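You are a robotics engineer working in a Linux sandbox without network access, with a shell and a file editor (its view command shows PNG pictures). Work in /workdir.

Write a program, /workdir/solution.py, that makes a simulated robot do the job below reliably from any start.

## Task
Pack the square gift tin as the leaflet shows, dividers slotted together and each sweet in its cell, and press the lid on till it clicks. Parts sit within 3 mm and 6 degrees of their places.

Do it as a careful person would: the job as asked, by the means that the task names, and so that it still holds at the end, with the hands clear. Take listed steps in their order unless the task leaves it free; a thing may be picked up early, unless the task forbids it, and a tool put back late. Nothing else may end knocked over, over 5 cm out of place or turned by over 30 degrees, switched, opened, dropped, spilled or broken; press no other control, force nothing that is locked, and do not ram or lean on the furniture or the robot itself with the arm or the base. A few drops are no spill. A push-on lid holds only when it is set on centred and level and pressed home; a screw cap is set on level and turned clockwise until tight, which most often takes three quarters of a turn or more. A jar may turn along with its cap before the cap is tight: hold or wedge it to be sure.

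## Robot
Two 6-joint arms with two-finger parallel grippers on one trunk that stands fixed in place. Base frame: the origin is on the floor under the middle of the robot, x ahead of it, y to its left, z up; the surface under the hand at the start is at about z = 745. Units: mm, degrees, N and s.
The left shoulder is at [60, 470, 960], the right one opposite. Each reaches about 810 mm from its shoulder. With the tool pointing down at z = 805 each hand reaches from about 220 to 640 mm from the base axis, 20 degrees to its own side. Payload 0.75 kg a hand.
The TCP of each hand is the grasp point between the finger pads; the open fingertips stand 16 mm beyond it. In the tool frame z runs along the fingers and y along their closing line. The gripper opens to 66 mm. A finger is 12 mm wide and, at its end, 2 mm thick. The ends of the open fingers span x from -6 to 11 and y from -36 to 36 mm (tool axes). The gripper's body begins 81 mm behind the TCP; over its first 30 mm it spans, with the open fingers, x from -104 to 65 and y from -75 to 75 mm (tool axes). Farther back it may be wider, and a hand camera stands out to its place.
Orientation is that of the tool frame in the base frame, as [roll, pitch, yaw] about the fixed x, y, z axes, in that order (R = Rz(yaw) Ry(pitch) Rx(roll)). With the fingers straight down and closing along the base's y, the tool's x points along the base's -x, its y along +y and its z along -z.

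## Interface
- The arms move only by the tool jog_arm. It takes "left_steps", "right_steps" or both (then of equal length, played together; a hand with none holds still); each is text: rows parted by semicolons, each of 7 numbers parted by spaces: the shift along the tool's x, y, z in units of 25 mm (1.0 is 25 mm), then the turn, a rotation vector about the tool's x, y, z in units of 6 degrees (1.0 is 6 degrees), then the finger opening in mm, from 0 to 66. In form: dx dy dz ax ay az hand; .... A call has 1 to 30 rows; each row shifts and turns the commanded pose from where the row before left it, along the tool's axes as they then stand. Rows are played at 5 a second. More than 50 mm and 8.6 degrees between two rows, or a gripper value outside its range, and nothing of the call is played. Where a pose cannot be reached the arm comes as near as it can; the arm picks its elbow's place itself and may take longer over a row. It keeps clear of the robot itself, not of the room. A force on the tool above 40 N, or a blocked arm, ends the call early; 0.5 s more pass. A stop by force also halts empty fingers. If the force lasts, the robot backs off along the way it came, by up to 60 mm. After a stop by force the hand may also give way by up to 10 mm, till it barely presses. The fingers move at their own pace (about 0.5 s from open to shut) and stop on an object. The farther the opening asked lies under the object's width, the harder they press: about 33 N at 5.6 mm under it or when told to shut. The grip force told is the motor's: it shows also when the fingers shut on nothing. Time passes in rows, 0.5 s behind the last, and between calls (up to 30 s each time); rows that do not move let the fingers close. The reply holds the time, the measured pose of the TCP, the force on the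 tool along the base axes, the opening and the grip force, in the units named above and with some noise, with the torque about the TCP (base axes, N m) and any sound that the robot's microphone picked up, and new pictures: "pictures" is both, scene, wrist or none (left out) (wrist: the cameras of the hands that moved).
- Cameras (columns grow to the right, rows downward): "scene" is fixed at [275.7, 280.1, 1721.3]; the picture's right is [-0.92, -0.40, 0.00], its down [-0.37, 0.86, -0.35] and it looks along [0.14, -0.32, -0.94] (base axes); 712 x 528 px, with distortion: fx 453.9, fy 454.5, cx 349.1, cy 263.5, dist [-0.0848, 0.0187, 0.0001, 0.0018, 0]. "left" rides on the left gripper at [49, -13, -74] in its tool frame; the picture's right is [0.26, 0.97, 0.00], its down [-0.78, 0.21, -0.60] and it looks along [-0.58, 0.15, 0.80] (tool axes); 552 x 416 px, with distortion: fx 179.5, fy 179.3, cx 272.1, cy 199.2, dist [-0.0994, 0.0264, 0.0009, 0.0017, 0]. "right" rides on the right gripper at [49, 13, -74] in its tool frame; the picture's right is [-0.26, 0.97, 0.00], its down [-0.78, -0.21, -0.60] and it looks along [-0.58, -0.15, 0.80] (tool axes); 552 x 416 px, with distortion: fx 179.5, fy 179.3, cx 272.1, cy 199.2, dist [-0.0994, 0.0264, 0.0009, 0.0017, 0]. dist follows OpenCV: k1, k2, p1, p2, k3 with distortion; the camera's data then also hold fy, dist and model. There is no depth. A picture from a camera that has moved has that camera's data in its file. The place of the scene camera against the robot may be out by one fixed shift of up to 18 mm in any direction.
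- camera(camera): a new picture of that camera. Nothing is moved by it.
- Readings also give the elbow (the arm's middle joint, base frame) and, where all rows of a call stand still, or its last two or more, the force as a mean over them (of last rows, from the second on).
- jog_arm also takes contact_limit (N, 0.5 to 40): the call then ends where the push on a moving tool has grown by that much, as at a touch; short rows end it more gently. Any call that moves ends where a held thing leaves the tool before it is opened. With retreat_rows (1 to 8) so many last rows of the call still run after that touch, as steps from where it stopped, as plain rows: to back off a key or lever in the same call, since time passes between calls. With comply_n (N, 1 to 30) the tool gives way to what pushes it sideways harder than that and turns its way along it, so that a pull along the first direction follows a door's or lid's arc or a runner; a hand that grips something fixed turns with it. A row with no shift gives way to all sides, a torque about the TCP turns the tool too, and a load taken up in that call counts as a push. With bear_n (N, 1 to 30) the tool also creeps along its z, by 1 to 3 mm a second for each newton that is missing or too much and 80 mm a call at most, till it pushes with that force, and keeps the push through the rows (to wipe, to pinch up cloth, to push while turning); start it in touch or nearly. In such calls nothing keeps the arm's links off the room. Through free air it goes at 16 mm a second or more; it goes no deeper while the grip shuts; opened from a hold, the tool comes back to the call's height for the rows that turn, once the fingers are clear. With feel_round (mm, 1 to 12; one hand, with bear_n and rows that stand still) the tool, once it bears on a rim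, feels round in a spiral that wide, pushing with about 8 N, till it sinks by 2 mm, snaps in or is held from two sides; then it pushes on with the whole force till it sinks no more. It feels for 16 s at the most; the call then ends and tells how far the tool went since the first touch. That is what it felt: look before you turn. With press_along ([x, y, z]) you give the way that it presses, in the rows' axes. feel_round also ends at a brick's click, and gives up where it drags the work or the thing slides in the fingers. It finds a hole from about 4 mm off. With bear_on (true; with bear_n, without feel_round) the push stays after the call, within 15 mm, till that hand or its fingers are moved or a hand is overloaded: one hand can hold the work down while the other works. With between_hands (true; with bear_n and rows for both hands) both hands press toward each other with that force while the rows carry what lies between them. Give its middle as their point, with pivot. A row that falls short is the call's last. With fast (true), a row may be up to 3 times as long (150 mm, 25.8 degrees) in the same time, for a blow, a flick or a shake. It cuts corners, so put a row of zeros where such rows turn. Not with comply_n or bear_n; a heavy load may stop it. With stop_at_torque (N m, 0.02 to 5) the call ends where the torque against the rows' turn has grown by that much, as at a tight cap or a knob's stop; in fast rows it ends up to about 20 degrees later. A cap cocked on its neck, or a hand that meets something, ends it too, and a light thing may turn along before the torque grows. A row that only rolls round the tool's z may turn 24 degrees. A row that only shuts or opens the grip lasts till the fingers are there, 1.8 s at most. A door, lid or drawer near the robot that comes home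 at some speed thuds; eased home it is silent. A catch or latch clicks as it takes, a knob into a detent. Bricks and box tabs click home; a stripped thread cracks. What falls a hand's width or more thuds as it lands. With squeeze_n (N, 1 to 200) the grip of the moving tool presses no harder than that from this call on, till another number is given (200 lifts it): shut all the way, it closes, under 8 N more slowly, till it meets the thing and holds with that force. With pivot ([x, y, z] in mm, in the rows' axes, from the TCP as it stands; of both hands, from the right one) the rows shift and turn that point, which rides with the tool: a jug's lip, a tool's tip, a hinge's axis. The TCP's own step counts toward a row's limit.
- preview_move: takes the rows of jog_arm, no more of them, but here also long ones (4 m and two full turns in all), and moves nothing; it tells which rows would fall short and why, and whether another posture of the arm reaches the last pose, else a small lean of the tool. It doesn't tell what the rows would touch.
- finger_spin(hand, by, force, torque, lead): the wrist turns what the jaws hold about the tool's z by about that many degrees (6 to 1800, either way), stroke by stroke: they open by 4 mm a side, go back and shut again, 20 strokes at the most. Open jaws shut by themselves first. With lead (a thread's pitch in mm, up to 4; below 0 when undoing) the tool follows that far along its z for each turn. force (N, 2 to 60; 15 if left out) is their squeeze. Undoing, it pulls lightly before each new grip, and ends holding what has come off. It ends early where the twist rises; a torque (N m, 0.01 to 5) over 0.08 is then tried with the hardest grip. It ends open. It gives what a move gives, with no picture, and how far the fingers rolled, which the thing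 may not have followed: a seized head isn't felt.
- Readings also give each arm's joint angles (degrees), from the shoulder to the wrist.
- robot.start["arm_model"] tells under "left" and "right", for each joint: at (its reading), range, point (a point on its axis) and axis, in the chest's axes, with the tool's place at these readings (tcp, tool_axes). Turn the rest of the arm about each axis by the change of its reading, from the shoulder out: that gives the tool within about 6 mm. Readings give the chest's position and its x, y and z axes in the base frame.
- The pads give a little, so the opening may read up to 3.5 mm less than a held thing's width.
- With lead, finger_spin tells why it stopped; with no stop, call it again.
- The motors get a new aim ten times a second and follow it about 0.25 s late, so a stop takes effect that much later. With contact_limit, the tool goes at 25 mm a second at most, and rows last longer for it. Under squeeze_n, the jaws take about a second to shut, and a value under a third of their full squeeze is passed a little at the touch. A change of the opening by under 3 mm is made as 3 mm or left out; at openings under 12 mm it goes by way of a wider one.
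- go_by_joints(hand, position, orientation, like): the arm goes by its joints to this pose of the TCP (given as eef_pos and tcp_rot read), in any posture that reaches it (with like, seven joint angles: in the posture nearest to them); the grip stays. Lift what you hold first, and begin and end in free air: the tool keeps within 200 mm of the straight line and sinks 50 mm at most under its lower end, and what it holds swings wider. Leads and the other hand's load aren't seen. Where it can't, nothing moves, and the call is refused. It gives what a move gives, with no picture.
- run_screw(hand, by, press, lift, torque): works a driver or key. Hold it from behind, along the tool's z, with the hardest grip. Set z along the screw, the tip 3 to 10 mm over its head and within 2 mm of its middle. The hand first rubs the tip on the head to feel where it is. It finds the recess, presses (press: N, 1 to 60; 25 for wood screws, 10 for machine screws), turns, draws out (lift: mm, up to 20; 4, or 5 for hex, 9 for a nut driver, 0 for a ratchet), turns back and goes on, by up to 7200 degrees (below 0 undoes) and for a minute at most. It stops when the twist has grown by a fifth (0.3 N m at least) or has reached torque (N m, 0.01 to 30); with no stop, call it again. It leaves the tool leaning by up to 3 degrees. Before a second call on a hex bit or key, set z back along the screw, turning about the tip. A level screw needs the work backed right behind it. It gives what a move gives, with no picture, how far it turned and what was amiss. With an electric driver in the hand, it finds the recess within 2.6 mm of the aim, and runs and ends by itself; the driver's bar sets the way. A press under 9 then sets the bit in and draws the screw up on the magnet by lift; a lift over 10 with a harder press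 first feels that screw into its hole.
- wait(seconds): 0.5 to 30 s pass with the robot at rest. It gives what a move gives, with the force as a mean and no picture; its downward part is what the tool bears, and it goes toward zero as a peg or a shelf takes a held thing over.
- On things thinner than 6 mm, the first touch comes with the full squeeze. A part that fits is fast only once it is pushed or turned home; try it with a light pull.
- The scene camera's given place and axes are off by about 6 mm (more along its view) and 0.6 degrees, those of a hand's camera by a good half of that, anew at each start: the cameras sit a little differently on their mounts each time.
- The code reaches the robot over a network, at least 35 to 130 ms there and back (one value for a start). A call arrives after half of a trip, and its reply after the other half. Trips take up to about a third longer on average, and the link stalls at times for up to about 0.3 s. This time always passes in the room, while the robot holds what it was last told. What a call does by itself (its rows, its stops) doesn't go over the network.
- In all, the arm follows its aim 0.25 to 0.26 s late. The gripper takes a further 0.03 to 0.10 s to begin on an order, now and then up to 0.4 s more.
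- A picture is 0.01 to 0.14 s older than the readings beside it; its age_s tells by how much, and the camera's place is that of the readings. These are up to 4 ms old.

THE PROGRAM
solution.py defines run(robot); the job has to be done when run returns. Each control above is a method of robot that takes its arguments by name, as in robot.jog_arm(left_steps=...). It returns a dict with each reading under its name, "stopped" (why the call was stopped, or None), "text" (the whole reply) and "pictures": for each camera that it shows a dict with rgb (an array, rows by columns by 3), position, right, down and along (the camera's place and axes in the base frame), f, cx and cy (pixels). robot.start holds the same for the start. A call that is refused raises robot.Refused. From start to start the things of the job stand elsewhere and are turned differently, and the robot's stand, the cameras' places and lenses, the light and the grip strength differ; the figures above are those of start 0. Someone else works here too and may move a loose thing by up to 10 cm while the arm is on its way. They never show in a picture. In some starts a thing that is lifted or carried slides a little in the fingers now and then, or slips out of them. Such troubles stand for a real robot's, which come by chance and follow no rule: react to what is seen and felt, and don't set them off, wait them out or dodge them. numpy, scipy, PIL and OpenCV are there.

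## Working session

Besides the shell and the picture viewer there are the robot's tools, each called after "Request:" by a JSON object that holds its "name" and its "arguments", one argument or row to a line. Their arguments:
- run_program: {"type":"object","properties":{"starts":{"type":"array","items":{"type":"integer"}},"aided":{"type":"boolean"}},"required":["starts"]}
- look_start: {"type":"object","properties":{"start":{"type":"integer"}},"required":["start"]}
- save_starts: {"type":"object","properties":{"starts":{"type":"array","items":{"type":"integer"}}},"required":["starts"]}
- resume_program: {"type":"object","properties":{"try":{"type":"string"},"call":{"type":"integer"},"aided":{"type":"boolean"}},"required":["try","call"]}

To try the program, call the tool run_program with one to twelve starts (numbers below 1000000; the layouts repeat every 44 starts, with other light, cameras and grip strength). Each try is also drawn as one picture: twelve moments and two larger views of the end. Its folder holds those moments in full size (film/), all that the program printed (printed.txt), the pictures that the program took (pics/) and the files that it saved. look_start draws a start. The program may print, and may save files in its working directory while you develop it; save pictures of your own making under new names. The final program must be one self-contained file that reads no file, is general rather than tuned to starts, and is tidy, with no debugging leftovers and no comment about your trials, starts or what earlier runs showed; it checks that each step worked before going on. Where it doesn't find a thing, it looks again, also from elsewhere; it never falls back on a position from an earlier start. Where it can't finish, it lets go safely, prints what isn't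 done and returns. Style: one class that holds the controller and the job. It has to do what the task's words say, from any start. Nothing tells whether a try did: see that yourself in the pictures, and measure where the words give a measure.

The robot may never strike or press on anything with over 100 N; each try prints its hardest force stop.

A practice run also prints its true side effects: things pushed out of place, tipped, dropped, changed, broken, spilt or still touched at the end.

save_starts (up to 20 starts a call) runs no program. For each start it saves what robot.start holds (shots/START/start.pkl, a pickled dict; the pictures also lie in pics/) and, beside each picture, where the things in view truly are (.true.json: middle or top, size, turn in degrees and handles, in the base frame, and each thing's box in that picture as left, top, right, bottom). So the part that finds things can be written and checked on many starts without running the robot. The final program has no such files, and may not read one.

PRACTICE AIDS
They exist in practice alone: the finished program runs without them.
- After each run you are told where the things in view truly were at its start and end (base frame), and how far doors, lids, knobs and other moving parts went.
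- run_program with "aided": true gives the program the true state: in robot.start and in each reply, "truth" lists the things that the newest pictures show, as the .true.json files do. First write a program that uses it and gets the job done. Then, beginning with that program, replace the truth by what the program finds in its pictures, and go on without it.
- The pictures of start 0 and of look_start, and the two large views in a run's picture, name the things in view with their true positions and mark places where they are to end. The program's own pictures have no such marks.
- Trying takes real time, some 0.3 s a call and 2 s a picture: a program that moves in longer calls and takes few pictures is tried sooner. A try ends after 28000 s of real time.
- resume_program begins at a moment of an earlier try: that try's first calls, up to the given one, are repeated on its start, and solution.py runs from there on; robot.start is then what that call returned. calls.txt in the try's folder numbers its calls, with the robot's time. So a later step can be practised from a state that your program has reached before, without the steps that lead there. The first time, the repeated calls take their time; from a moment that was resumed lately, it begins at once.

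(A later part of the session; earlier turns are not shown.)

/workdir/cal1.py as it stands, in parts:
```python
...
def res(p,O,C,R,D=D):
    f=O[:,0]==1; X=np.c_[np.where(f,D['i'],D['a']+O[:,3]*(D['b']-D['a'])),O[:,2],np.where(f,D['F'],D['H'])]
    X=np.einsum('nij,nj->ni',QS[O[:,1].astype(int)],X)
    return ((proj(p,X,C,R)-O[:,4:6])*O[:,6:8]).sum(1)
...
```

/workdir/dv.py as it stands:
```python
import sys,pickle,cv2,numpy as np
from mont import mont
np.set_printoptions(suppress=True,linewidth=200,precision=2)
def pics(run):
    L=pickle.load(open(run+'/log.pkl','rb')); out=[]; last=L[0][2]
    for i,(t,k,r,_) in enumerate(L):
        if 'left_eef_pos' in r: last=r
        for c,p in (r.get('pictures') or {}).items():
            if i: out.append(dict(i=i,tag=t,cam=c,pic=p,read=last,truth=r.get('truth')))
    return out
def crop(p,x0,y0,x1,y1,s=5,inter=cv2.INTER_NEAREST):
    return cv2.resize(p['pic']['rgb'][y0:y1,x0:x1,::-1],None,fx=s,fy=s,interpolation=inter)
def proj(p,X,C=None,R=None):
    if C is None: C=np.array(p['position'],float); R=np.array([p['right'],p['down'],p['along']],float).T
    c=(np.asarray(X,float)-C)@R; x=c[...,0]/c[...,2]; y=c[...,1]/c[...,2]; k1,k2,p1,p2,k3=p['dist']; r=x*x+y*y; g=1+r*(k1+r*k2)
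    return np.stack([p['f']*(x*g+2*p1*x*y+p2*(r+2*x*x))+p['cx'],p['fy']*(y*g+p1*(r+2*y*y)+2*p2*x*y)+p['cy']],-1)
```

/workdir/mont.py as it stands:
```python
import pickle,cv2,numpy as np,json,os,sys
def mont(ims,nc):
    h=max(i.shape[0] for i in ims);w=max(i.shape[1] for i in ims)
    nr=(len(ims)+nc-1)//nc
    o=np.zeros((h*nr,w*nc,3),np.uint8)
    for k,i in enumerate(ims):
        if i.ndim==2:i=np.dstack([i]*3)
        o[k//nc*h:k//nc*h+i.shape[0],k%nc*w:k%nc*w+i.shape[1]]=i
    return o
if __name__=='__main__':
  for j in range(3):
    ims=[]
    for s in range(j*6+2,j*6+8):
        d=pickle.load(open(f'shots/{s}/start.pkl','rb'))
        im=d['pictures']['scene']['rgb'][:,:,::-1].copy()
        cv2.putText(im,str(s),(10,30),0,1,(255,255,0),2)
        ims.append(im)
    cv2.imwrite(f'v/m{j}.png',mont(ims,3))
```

```bash
cd /workdir
mkdir -p src && cat > src/a_geo.py <<'E'
"""Packs the square gift tin as its leaflet shows and presses the lid on.

Poses are 4 x 4 matrices in the base frame (mm), angles are degrees. A thing's own frame has
its origin in the middle of its underside; the tin's x axis runs from guide to guide.
"""
import itertools
import math
from types import SimpleNamespace

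import cv2
import numpy as np
from scipy import ndimage
from scipy.spatial import ConvexHull
from scipy.spatial.transform import Rotation

LEFT, RIGHT = "left", "right"
TABLE = 745.0

# The arm: shoulder to elbow, elbow to wrist, wrist to TCP, and the upper arm's crank angle.
UPPER, FORE, WRIST, CRANK = 305.85, 300.0, 199.73, 11.27
SHOULDER = np.array([60.0, 470.0, 960.0])
REACH = 596.0
FRICTION = np.array([0.05, 0.70, 0.33, 0.20, 0.20, 0.12])   # how far each joint trails its aim
TIP = np.array([3.8, 0.0, 15.7])                            # middle of the fingertips, tool frame

# The things.
TIN_IN, TIN_OUT, TIN_FLOOR, TIN_TOP = 90.0, 92.5, 4.0, 54.0
SLOT, CELL = 30.0, 60.0
RACK, TRAY = 8.0, 4.0
SIZE = {"card": (179.0, 2.0, 28.0), "blondie": (32.0, 32.0, 18.0), "fudge": (29.0, 29.0, 22.0),
        "snowball": (33.0, 33.0, 32.0), "lid": (192.0, 192.0, 14.0), "tin": (185.0, 185.0, TIN_TOP),
        "tray": (270.0, 196.0, 6.0)}
FRILL = 16.0
LID_PRINT = 85.0


# ---------------------------------------------------------------------------------- geometry

def shift(x=0.0, y=0.0, z=0.0):
    pose = np.eye(4)
    pose[:3, 3] = x, y, z
    return pose


def turn(axis, angle):
    i, j = {"x": (1, 2), "y": (2, 0), "z": (0, 1)}[axis]
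    c, s = math.cos(math.radians(angle)), math.sin(math.radians(angle))
    pose = np.eye(4)
    pose[i, i], pose[i, j], pose[j, i], pose[j, j] = c, -s, s, c
    return pose


def twist(vector):
    """The pose made of a shift and a rotation vector."""
    pose = shift(*vector[:3])
    pose[:3, :3] = Rotation.from_rotvec(vector[3:], degrees=True).as_matrix()
    return pose


def untwist(pose):
    return np.r_[pose[:3, 3], Rotation.from_matrix(pose[:3, :3]).as_rotvec(degrees=True)]


def inverse(pose):
    return np.linalg.inv(pose)


def carry(pose, points):
    return np.asarray(points, float) @ pose[:3, :3].T + pose[:3, 3]


def yaw_of(pose):
    return math.degrees(math.atan2(pose[1, 0], pose[0, 0]))


def tilt_of(pose):
    return math.degrees(math.acos(np.clip(pose[2, 2], -1, 1)))


def level(pose, z=None):
    """The same place and heading without any tilt."""
    return shift(pose[0, 3], pose[1, 3], pose[2, 3] if z is None else z) @ turn("z", yaw_of(pose))


def apart(a, b):
    """Distance between two poses as seen from above."""
    return math.hypot(*(a[:2, 3] - b[:2, 3]))


def wrap(angle, period=360.0):
    return (angle + period / 2) % period - period / 2


def blend(a, b, part):
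    step = untwist(inverse(a) @ b)
    return a @ twist(step * part)


def pointing_down(yaw=0.0, lean=0.0, roll=0.0):
    """The tool with its fingertips at the origin; its camera faces yaw, its fingers lean that way."""
    return turn("z", yaw) @ turn("x", roll) @ turn("y", 180 - lean) @ shift(*-TIP)


def shoulder(side):
    return SHOULDER * (1, 1 if side == LEFT else -1, 1)


def tool_pose(side, q):
    return (shift(*shoulder(side)) @ turn("z", q[0]) @ turn("y", q[1]) @ shift(z=UPPER) @ turn("y", q[2])
            @ shift(z=FORE) @ turn("z", q[3]) @ turn("y", q[4]) @ turn("z", q[5]) @ shift(z=WRIST))


def joints_for(side, pose):
    """Elbow-up joint angles for a tool pose; a pose beyond reach gives a straight elbow."""
    x, y, z = pose[:3, 3] - WRIST * pose[:3, 2] - shoulder(side)
    bend = math.acos(np.clip((x * x + y * y + z * z - UPPER ** 2 - FORE ** 2) / (2 * UPPER * FORE), -1, 1))
    lift = math.atan2(math.hypot(x, y), z) - math.atan2(FORE * math.sin(bend), UPPER + FORE * math.cos(bend))
    waist, lift, bend = np.degrees([math.atan2(y, x), lift, bend])
    rest = (turn("z", waist) @ turn("y", lift + bend)).T @ pose
    wrist = [math.atan2(rest[1, 2], rest[0, 2]), math.acos(np.clip(rest[2, 2], -1, 1)),
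             math.atan2(rest[2, 1], -rest[2, 0])]
    return np.r_[waist, lift, bend, np.degrees(wrist)]


def sag(q):
    """How far the arm's weight draws each joint past its aim."""
    upper, fore = math.sin(math.radians(q[1])), math.sin(math.radians(q[1] + q[2]))
    return np.array([0.0, 0.9 * upper + 0.52 * fore, 0.36 * fore, 0.0, 0.0, 0.0])


def box(low, high):
    """A convex solid as rows (normal, offset); it is where all of them are negative."""
    return np.r_[np.c_[np.eye(3), -np.array(high, float)], np.c_[-np.eye(3), np.array(low, float)]]


def placed(solid, pose):
    return solid @ inverse(pose)


def body(kind, margin=0.0):
    x, y, z = SIZE[kind]
    return box((-x / 2 - margin, -y / 2 - margin, -margin), (x / 2 + margin, y / 2 + margin, z + margin))


def hull(sections):
    """The convex solid round rectangles given as (x from, x to, y from, y to, z)."""
    corners = [(x, y, s[4]) for s in sections for x in s[:2] for y in s[2:4]]
    return np.unique(ConvexHull(corners).equations.round(6), axis=0)


FINGER = [hull([(-3.5, 11, -1.5, 3, 17.5), (-22, 21, 2, 26, -36), (-28, 21, 3, 28, -50)]),
          hull([(10, 25, 3, 28, -33), (10, 30.5, 3, 28, -39), (10, 31, 3, 28, -47), (10, 26, 3, 28, -53)]),
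          hull([(-28, 21, 3, 29, -48), (-28, 21, 3, 29, -82)])]
PALM = box((-104, -75, -200), (30, 75, -78))
TIN_WALLS = [placed(box((TIN_IN, -TIN_OUT, 0), (TIN_OUT, TIN_OUT, TIN_TOP)), turn("z", 90 * k)) for k in range(4)]


def finger_frames(tool, gap):
    return [tool @ np.diag([1.0, sign, 1, 1]) @ shift(y=gap / 2) for sign in (1, -1)]


def gripper(tool, gap):
    return [placed(part, frame) for frame in finger_frames(tool, gap) for part in FINGER] + [placed(PALM, tool)]


def blocked(eye, points, solids, near=0.0, far=0.995):
    """Which sight lines meet a solid between near and far (the point itself lies at 1)."""
    hit = np.zeros(len(points), bool)
    for solid in solids:
        rate = (points - eye) @ solid[:, :3].T + 1e-9
        cross = -(solid[:, :3] @ eye + solid[:, 3]) / rate
        hit |= (np.where(rate < 0, cross, near).max(1, initial=near)
                < np.where(rate > 0, cross, far).min(1, initial=far))
    return hit

E
cat > src/b_vis.py <<'E'

# ------------------------------------------------------------------------------------ vision

def project(view, points):
    local = (points - view.pose[:3, 3]) @ view.pose[:3, :3]
    depth = np.maximum(local[..., 2], 1e-3)
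    x, y = np.clip(local[..., 0] / depth, -9, 9), np.clip(local[..., 1] / depth, -9, 9)
    k1, k2, p1, p2, k3 = view.dist
    r = x * x + y * y
    gain = 1 + np.polyval([k3, k2, k1, 0], np.minimum(r, view.field))
    bent = np.stack([x * gain + 2 * p1 * x * y + p2 * (r + 2 * x * x),
                     y * gain + 2 * p2 * x * y + p1 * (r + 2 * y * y)], -1)
    return bent * view.focal + view.centre


def in_picture(view, pixels, border=3):
    return np.all((pixels > border) & (pixels < np.array(view.rgb.shape[1::-1]) - 1 - border), -1)


def sample(image, pixels):
    return cv2.remap(image, pixels.astype(np.float32), None, cv2.INTER_LINEAR, borderMode=cv2.BORDER_REPLICATE)


def make_view(picture):
    pose = shift(*picture["position"])
    pose[:3, :3] = Rotation.from_matrix(np.array([picture[k] for k in ("right", "down", "along")]).T).as_matrix()
    focal = np.array([picture["f"], picture.get("fy", picture["f"])])
    centre = np.array([picture["cx"], picture["cy"]]) - 0.5
    return SimpleNamespace(rgb=np.asarray(picture["rgb"], np.float32), pose=pose, focal=focal, centre=centre,
                           dist=picture.get("dist", np.zeros(5)), field=1.6 * np.sum((centre / focal) ** 2),
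                           side=None, hands=[])


def ramp(value, low, high):
    return np.clip((value - low) / (high - low), 0, 1)


def colour(name, rgb):
    """How surely (0 to 1) each pixel has the named colour."""
    r, g, b = rgb[..., 0], rgb[..., 1], rgb[..., 2]
    top = rgb.max(-1) + 12
    if name == "green":
        return ramp((g - np.maximum(r, b)) / top, 0.03, 0.14)
    if name == "red":
        return ramp((r - g - np.abs(g - b)) / top, 0.22, 0.42)
    if name == "reddish":
        return ramp((r - g - np.abs(g - b)) / top, 0.07, 0.2)
    if name == "orange":
        return ramp((r - b) / top, 0.3, 0.45) * ramp((g - b) / top, 0.12, 0.2) * ramp((r - g) / top, 0.05, 0.12)
    if name == "cream":
        return ramp((g - b) / top, 0.05, 0.14) * ramp((2 * g - r - b) / top, -0.12, -0.04) * ramp(r - g, -12, -2)
    if name == "brown":
        return ramp(g, 150, 110) * ramp((r - g) / top, 0.03, 0.1) * ramp((r - g) / top, 0.7, 0.55)
    return ramp(rgb.min(-1), 90, 150) * ramp(np.ptp(rgb, axis=-1) / top, 0.4, 0.28) * ramp(r - b, -22, -8)


# Each kind of edge: the colour mix that rises outward across it, the colour that must end there,
# and the rise that counts as a clear edge.
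EDGE_KINDS = {"rim": ((1, -2, 1), None, 24), "floor": ((0, 0, -1), None, 20), "red": ((-1, 2, -1), None, 40),
              "frill": ((0.3, -1.3, 0.5), None, 24), "dark": ((0.3, 0.4, 0.3), None, 40),
              "green": ((0.8, 0, 0.2), "green", 24), "orange": ((0, 0, 1), "orange", 36)}


def edge(kind, start, end, outward, spacing=4.0):
    """Points along a straight edge, with its direction and a step toward its outer side."""
    start, end = np.array(start, float), np.array(end, float)
    length = np.linalg.norm(end - start)
    count = max(1, round(length / spacing))
    points = start + np.outer((np.arange(count) + 0.5) / count, end - start)
    return kind, points, np.tile((end - start) / length, (count, 1)), np.tile(np.array(outward, float), (count, 1))


def outline(kind, size, eye, spacing, bevel=0.0):
    """The edges of a box that part it from its background as seen from the eye."""
    half = np.array(size) / 2
    middle = np.array([0, 0, half[2]])
    edges = []
    for along, sa, sb in itertools.product(range(3), (1, -1), (1, -1)):
        axis, a, b = np.roll(np.eye(3), -along, 0) * [[1], [sa], [sb]]
        at = middle + (a + b) * half
        if ((eye - at) @ a > 0) != ((eye - at) @ b > 0) and half[along] > 2:
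            outward = np.cross(axis, eye - at)
            outward *= np.sign(outward @ (a + b)) / np.linalg.norm(outward)
            at = at + bevel * (outward - a - b)
            run = axis * (half - bevel - 1)
            edges.append(edge(kind, at - run, at + run, outward, spacing[along]))
    return edges


def square(edges_of_side, eye):
    """The edges of one side of a square thing, repeated on all four."""
    edges = []
    for k in range(4):
        quarter = turn("z", 90 * k)[:3, :3]
        edges += [(kind, *(part @ quarter.T for part in parts)) for kind, *parts in edges_of_side(eye @ quarter)]
    return edges


def tin_edges(eye):
    def side(eye):
        band = (1.95, 0, -13 if eye[0] - TIN_OUT > 0.02 * (eye[2] - TIN_TOP) else 0)
        edges = [edge("rim", (91.2, -86, TIN_TOP), (91.2, 86, TIN_TOP), band)]
        for a, b in ((-86, -38), (-22, 22), (38, 86)):
            kind, points, along, outward = edge("floor", (TIN_IN, a, TIN_FLOOR), (TIN_IN, b, TIN_FLOOR), (1, 0, 0))
            mouth = points + (eye - points) * (TIN_TOP - TIN_FLOOR) / (eye[2] - TIN_FLOOR)
            seen = np.abs(mouth[:, :2]).max(1) < TIN_IN - 5
            edges.append((kind, points[seen], along[seen], outward[seen]))
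        return edges
    return square(side, eye)


def lid_edges(eye):
    half, top = SIZE["lid"][0] / 2, SIZE["lid"][2]

    def side(eye):
        z = 1.5 if eye[0] > half else top
        return [edge("rim", (LID_PRINT, -80, top), (LID_PRINT, 80, top), (half - LID_PRINT, 0, 0)),
                edge("red", (half, -86, z), (half, 86, z), (1, 0, 0))]
    return square(side, eye)


def snowball_edges(eye):
    angle = np.radians(np.arange(0, 360, 10.0))
    outward = np.c_[np.cos(angle), np.sin(angle), 0 * angle]
    points = outward * (SIZE["snowball"][0] / 2 - 1) + (0, 0, FRILL)
    sight = eye - points
    seen = np.sum(sight * outward, 1) > -0.3 * sight[:, 2]
    return [("frill", points[seen], np.cross((0, 0, 1), outward)[seen], outward[seen])]


def finger_edges(eye):
    return [edge("dark", (9.6, 2.2, 12.1), (13.5, 11.1, -7.5), (0.5, 1, 0.5), 2.5),
            edge("dark", (7.6, 0, 15.67), (-0.3, 0, 15.67), (0, -1, 0.5), 1.3),
            edge("dark", (-3.3, 0.57, 10), (-14.5, 3.68, -21), (-0.3, -1, 0), 4)]


EDGES = {"tin": tin_edges, "lid": lid_edges, "snowball": snowball_edges, "finger": finger_edges,
         "card": lambda eye: outline("green", SIZE["card"], eye, (4, 4, 2)),
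         "fudge": lambda eye: outline("dark", SIZE["fudge"], eye, (2, 2, 2.5), 1.5),
         "blondie": lambda eye: outline("orange", SIZE["blondie"], eye, (2, 2, 2.5), 1.5)}


def edge_strength(kind, profiles, width):
    """How clearly an edge shows at each half pixel of each profile; 1 is a clear edge."""
    mix, inside, clear = EDGE_KINDS[kind]
    signal = profiles @ np.float32(mix) / clear
    strength = 4 * ndimage.gaussian_filter1d(signal, 1.2, axis=1, order=1)
    if kind == "rim":
        ridge = -10 * ndimage.gaussian_filter1d(signal, 2, axis=1, order=2)
        strength = np.where(width[:, None] < 2.6, ridge, strength)
    if inside:
        member = colour(inside, profiles)
        ends = ndimage.maximum_filter1d(np.roll(member, 3, 1), 3, axis=1) - np.roll(member, -4, 1)
        strength *= ramp(ndimage.maximum_filter1d(ends, 3, axis=1), 0.1, 0.5)
    return strength


def search_edges(view, kind, pose, radius, solids=(), alike=()):
    """Looks across each visible edge point of a thing, up to radius pixels either way.

    Gives the strengths found, each point's motion (pixels) per unit of the thing's own twist, and
    where on its profile the edge is expected.
    """
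    eye = view.pose[:3, 3]
    steps = np.arange(-2 * radius - 8, 2 * radius + 9) / 2
    found = [(np.zeros((0, len(steps) - 14)), np.zeros((0, 6)), np.zeros(0))]
    for name, group in itertools.groupby(sorted(EDGES[kind](carry(inverse(pose), eye)), key=lambda e: e[0]),
                                         key=lambda e: e[0]):
        points, along, outward = (np.concatenate(part) for part in list(zip(*group))[1:])
        world = carry(pose, points)
        pixels = project(view, world)
        seen = in_picture(view, pixels) & ~blocked(eye, world, solids) & ~blocked(eye, world, alike, 0, 9)
        if not seen.any():
            continue
        points, along, outward, pixels = points[seen], along[seen], outward[seen], pixels[seen]
        motion = np.stack([project(view, carry(pose, points + 0.1 * axis)) - pixels for axis in np.eye(3)], -1) * 10
        tangent = np.einsum("nij,nj->ni", motion, along)
        tangent /= np.linalg.norm(tangent, axis=1, keepdims=True) + 1e-9
        normal = tangent[:, ::-1] * (1, -1)
        width = np.einsum("ni,nij,nj->n", normal, motion, outward)
        normal *= np.where(width < 0, -1, 1)[:, None]
        line = pixels[:, None] + normal[:, None] * steps[:, None]
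        profiles = np.mean([sample(view.rgb, line + k * tangent[:, None]) for k in (-1.5, -0.5, 0.5, 1.5)], 0)
        pull = np.einsum("ni,nij->nj", normal, motion)
        width = np.abs(width)
        found.append((edge_strength(name, profiles, width)[:, 7:-7], np.c_[pull, np.radians(np.cross(points, pull))],
                      np.where((name == "rim") & (width < 2.6), width / 2, 0)))
    return [np.concatenate(part) for part in zip(*found)]


def vote(strength, motion, mean, spread):
    """The twist that lays most edge points on an edge, by a narrowing random search."""
    random = np.random.default_rng(0)
    middle = strength.shape[1] // 2
    votes = np.pad(ramp(strength, 0.25, 1), ((0, 0), (1, 1)))
    tries = mean + random.normal(size=(4000, 6)) * spread
    for blur in np.geomspace(max(middle / 6, 2), 2, 6):
        smooth = ndimage.gaussian_filter1d(ndimage.maximum_filter1d(votes, int(blur) | 1, axis=1), blur / 1.5, axis=1)
        smooth[:, [0, -1]] = 0
        index = np.clip(np.rint(2 * tries @ motion.T).astype(int) + middle + 1, 0, votes.shape[1] - 1)
        score = smooth[np.arange(len(motion)), index].sum(1) - 0.3 * np.sum(((tries - mean) / spread) ** 2, 1)
        best = tries[np.argsort(-score)[:60]]
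        a, b, c = random.integers(60, size=(3, 1500))
        tries = np.r_[best, best[a // 2] + 0.45 * (best[b] - best[c])]
    return best[0]


def nearest_peaks(strength, expected, radius):
    """Offset (pixels) and weight of the edge on each profile that is clearest and nearest."""
    before, here, after = strength[:, :-2], strength[:, 1:-1], strength[:, 2:]
    place = (np.arange(here.shape[1]) - here.shape[1] // 2) / 2 - expected[:, None]
    merit = np.where((here >= before) & (here > after), here, 0) / (1 + (place / radius) ** 2)
    at = np.arange(len(here)), merit.argmax(1)
    curve = np.minimum(before[at] - 2 * here[at] + after[at], -1e-6)
    offset = place[at] + np.clip((before[at] - after[at]) / curve, -1, 1) / 4
    return offset, ramp(here[at], 0.3, 1) * (merit[at] > 0)


def fit(kind, guess, views, spread, radius=6, solids=(), alike=()):
    """Refines a thing's pose on its edges. Spread is the guess's doubt in the thing's own axes.

    The result holds the pose, how many edge points agree with it, their share of those that
    should show, and the pose's information matrix.
    """
    spread = np.array(spread, float)
    result = SimpleNamespace(pose=guess, count=0.0, share=0.0, information=np.zeros((6, 6)))
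    for span in [r for r in (radius, radius // 3) if r > 4] + [4, 2, 2]:
        found = [search_edges(view, kind, result.pose, span, [*view.hands, *solids], alike) for view in views]
        strength, motion, expected = (np.concatenate(part) for part in zip(*found))
        if len(motion) < 6:
            result.count = result.share = 0.0
            break
        back = untwist(inverse(result.pose) @ guess)
        if span > 4:
            result.pose = result.pose @ twist(vote(strength, motion, back, spread))
            continue
        offset, clear = nearest_peaks(strength, expected, span)
        step = np.zeros(6)
        for scale in np.geomspace(span / 2, 0.4, 5):
            weight = clear / (1 + ((motion @ step - offset) / scale) ** 2) / 0.7 ** 2
            result.information = motion.T @ (motion * weight[:, None])
            step = np.linalg.solve(result.information + np.diag(spread ** -2),
                                   motion.T @ (weight * offset) + back / spread ** 2)
        result.pose = result.pose @ twist(step)
        result.count = float(np.sum((clear > 0.15) & (np.abs(motion @ step - offset) < 0.9)))
        result.share = result.count / len(motion)
    return result


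# What each thing looks like from above: the height to look at, the period of its shape, and zones
# (colour, weight, from, to) given as distances outside its footprint.
LOOKS = {"tin": (TIN_TOP, 90, [("ridge", 0.7, -4, 4), ("cream", 0.3, -22, -5), ("cream", -0.4, 6, 16),
                               ("ridge", -1.5, -93, -9), ("brown", -0.3, -93, -9)]),
         "lid": (14, 90, [("red", 0.8, -10, -1), ("red", -0.8, 6, 16), ("ridge", 0.5, -96, -14)]),
         "tray": (TRAY, 180, [("white", 0.7, -25, -3), ("white", -0.7, 3, 15), ("white", 0.3, -99, -25),
                              ("ridge", -1, -25, -3), ("cream", -0.5, -99, -3)]),
         "card": (RACK + 22, 180, [("green", 1, -1, 1.5), ("green", -0.7, 12, 22), ("red", -1, -1, 20)]),
         "fudge": (TRAY + 16, 90, [("brown", 0.8, -7, -1), ("orange", 0.3, -15, -8), ("brown", -0.8, 7, 13),
                                   ("red", -1, 3, 13)]),
         "blondie": (TRAY + 13, 90, [("orange", 1, -16, -1), ("orange", -1, 6, 12), ("red", -1, 3, 12)]),
         "snowball": (TRAY + FRILL, 0, [("ridge", 1, -3, 3), ("white", 0.5, -17, -7), ("ridge", -2, -17, -7),
                                        ("ridge", -1, 8, 13), ("brown", -1, -17, -4), ("orange", -1, -17, 2)])}


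def colour_map(view, name):
    if name != "ridge":
        return colour(name, view.rgb)
    smooth = cv2.GaussianBlur(view.rgb, (0, 0), 0.6)
    redness = smooth @ np.float32([1, -2, 1]) / (cv2.dilate(smooth[..., 0], np.ones((5, 5))) + 40)
    thin = cv2.morphologyEx(np.maximum(redness, -0.03), cv2.MORPH_TOPHAT, np.ones((9, 9)))
    return cv2.dilate(ramp(thin, 0.06, 0.16), np.ones((2, 2)))


def find(kind, view, area, count=1, solids=(), z=None):
    """The likeliest places of a kind of thing within an area (x from, x to, y from, y to), best first."""
    height, period, zones = LOOKS[kind]
    length, width, _ = SIZE[kind]
    pitch = 2.5 if width > 100 else 1.5
    foot = TABLE + {"card": RACK, "tin": 0, "lid": 0, "tray": 0}.get(kind, TRAY)
    rise = 0 if z is None else z - foot
    extent = math.ceil((math.hypot(length, width) / 2 + 22) / pitch)
    xs, ys = (np.arange(low - extent * pitch, high + extent * pitch, pitch) for low, high in (area[:2], area[2:]))
    plane = np.stack(np.meshgrid(xs, ys, [TABLE + height + rise], indexing="ij"), -1)[:, :, 0]
    pixels = project(view, plane)
    free = ~blocked(view.pose[:3, 3], plane[::2, ::2].reshape(-1, 3), [*view.hands, *solids])
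    free = np.kron(free.reshape(plane[::2, ::2].shape[:2]), np.ones((2, 2)))[:len(xs), :len(ys)]
    seen = np.float32(in_picture(view, pixels) * free)
    maps = {name: sample(np.float32(colour_map(view, name)), pixels) * seen for name in {zone[0] for zone in zones}}
    grid = np.stack(np.meshgrid(*[np.arange(-extent, extent + 1) * pitch] * 2, indexing="ij"), -1)
    best, heading = np.full(seen.shape, -9.0), np.zeros(seen.shape)
    for yaw in np.arange(0, max(period, 1), 3 if length > 100 else 10):
        local = np.abs(grid @ turn("z", yaw)[:2, :2])
        outside = (local - (length / 2, width / 2)).max(-1) if period else np.hypot(*local.T) - length / 2
        score = 0
        for name, weight, low, high in zones:
            zone = np.float32((outside >= low) & (outside <= high))
            zone /= zone.sum()
            score = score + weight * cv2.filter2D(maps[name], -1, zone) / np.maximum(cv2.filter2D(seen, -1, zone), 0.75)
        heading[score > best] = yaw
        best = np.maximum(best, score)
    best, heading, plane = (part[extent:-extent, extent:-extent] for part in (best, heading, plane))
    places = []
    for _ in range(count):
        at = np.unravel_index(best.argmax(), best.shape)
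        pose = shift(*plane[at][:2], foot + rise) @ turn("z", heading[at])
        places.append((best[at], pose))
        local = np.abs(carry(inverse(pose), plane))
        best[(local[..., 0] < 0.85 * length) & (local[..., 1] < max(0.85 * width, 24))] = -9
    return places

E
cat > vt.py <<'E'
from dv import *
import json,time
exec(open('src/a_geo.py').read()+open('src/b_vis.py').read())
NM={'gift':'tin','lid':'lid','divider':'card','fudge':'fudge','snow':'snowball','blond':'blondie'}
def truths(things):
    out={}
    for t in things:
        k=[v for a,v in NM.items() if a in t['name']]
        if k: out.setdefault(k[0],[]).append(shift(*t['centre'][:2],t['foot_top_z'][0])@turn('z',t['yaw']))
    return out
def truth(s): return truths(json.load(open(f'shots/{s}/pics/000_scene.true.json'))['things'])
def calviews(s,tags):
    CAL=pickle.load(open('cal5.pkl','rb')); out=[]
    for e in pics(f'runs/006_start{s}'):
        if e['tag'] in tags:
            h=e['cam']; v=make_view(e['pic']); c=CAL[s,h]; M=np.eye(4); M[:3,3],M[:3,:3]=c['m']; sg=-1 if h=='left' else 1
            q=joints_for(h,v.pose@inverse(M))+c['x'][:6]*[sg,1,1,sg,1,sg]; M[:3,3],M[:3,:3]=c['true']; v.tool=tool_pose(h,q); v.raw=v.pose; v.pose=v.tool@M
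            v.gap=e['read'][h+'_finger_gap']; v.hands=gripper(v.tool,v.gap); v.side=h; out.append(v)
    return out
def draw(v,items,sc=2,mask=False,solids=()):
    im=cv2.resize(v.rgb[:,:,::-1].astype(np.uint8),None,fx=sc,fy=sc,interpolation=cv2.INTER_CUBIC)
    if mask:
        h,w=v.rgb.shape[:2]; g=np.stack(np.meshgrid(np.arange(w),np.arange(h)),-1).reshape(-1,1,2).astype(float)
        K=np.array([[v.focal[0],0,v.centre[0]],[0,v.focal[1],v.centre[1]],[0,0,1]]); u=cv2.undistortPoints(g,K,np.array(v.dist))[:,0]
        m=blocked(v.pose[:3,3],carry(v.pose,np.c_[u,np.ones(len(u))]*300),v.hands).reshape(h,w).astype(np.uint8)
        cv2.drawContours(im,cv2.findContours(cv2.resize(m,None,fx=sc,fy=sc),cv2.RETR_LIST,cv2.CHAIN_APPROX_NONE)[0],-1,(0,255,0),1)
    for it in items:
        k,p=it[:2]; col=it[2] if len(it)>2 else (255,255,0)
        for e in EDGES[k](carry(inverse(p),v.pose[:3,3])):
            X=carry(p,e[1]); X=X[~blocked(v.pose[:3,3],X,[*v.hands,*solids] if k!='finger' else [])]
            for u in project(v,X):
                if abs(u).max()<2000: cv2.circle(im,tuple(np.round(((u+.5)*sc-.5)*16).astype(int).tolist()),14,col,-1,cv2.LINE_AA,4)
    return im
def around(v,im,P,sc,r=60):
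    u=((project(v,np.array(P)))*sc).astype(int); r=int(r*sc); im=np.pad(im,((r,r),(r,r),(0,0))); u=np.clip(u,0,np.array(im.shape[1::-1])-2*r)
    return im[u[1]:u[1]+2*r,u[0]:u[0]+2*r]
E
cat > t1.py <<'E'
from vt import *
ims=[];cr=[]
for s in(31,16,4):
    T=truth(s); V=calviews(s,('tray','rack','lid')); E={}
    for i,v in enumerate(V):
        items=[]
        for k in T:
            if k=='tin':continue
            for j,p in enumerate(T[k]):
                d=np.linalg.norm(p[:3,3]-v.pose[:3,3])
                if d>260: continue
                f=fit(k,p@twist(np.array([2,-2,0,0,0,1.5])),[v],[3,3,.5,.1,.1,3],8,alike=[placed(body('card',1),o) for o in T['card'] if o is not p and k=='card'])
                if f.count>12: E.setdefault(k,[]).append(np.r_[untwist(inverse(p)@f.pose)[[0,1,2,5]],f.count,f.share]); items.append((k,f.pose))
        if s==31:
            if i in(1,9,14): ims.append(draw(v,items,1.25,True))
            im=draw(v,items,4)
            cr+=[(k,np.linalg.norm(p[:3,3]-v.pose[:3,3]),around(v,im,p[:3,3]+[0,0,12],4,43)) for k,p in items if k in('fudge','blondie','snowball')]
    for k,e in E.items(): print(s,k,len(e),np.median(e,0),np.std(e,0))
cr.sort(key=lambda c:c[1]); a=mont(ims,3); b=mont([c[2] for k in('fudge','blondie','snowball') for c in [c for c in cr if c[0]==k][:(3 if k!='snowball' else 6)]],6)
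cv2.imwrite('v/a.png',np.vstack([a[:,:b.shape[1]],b]))
E
time python3 t1.py
```

```text
31 card 39 [ 0.88  0.09 -0.02  0.55 59.    0.74] [ 1.19  1.18  0.14  0.66 25.92  0.18]
31 lid 5 [ -0.42  -0.05   2.18   0.26 153.     0.66] [ 0.79  0.3   0.66  0.35 35.78  0.11]
31 fudge 36 [-0.9   1.56 -0.44  0.57 50.    0.9 ] [ 0.62  0.73  0.26  1.07 12.18  0.1 ]
31 snowball 30 [-1.33  1.63 -0.07  1.5  17.5   0.75] [0.87 0.98 0.06 0.   2.21 0.16]
31 blondie 19 [-1.39  1.11 -0.24  0.52 50.    1.  ] [ 0.73  0.52  0.21  0.3  12.16  0.  ]
16 card 31 [ 1.51 -1.01 -0.01  0.94 58.    0.67] [ 1.32  1.66  0.22  0.57 23.74  0.19]
16 lid 5 [  2.84   1.01   2.04   0.67 145.     0.68] [ 0.81  1.19  0.54  0.22 36.36  0.11]
16 fudge 38 [ 0.21 -0.44 -0.44  0.33 48.    0.85] [ 0.55  0.55  0.23  1.42 11.45  0.13]
16 snowball 32 [ 0.22 -0.69 -0.04  1.5  15.5   0.83] [0.64 0.74 0.09 0.   3.67 0.13]
16 blondie 15 [ 0.11 -0.52 -0.21  0.06 53.    1.  ] [ 0.58  0.51  0.14  0.48 16.7   0.09]
4 card 38 [ 1.41  0.23 -0.02  0.14 50.    0.76] [ 0.71  1.5   0.23  0.48 27.15  0.18]
4 lid 5 [  2.01   2.32   1.86   0.45 109.     0.59] [ 0.99  0.38  0.55  0.49 36.55  0.09]
4 fudge 37 [-1.13  0.38 -0.42 -0.01 50.    0.94] [ 0.66  0.71  0.28  1.11 14.04  0.13]
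4 snowball 26 [-1.35  0.61 -0.08  1.5  16.5   0.78] [1.04 1.2  0.11 0.   3.92 0.15]
4 blondie 16 [-1.29 -0.01 -0.16 -0.04 45.    1.  ] [ 0.42  0.58  0.19  0.33 15.65  0.05]
real	0m13.432s
user	0m22.196s
sys	0m2.100s
```

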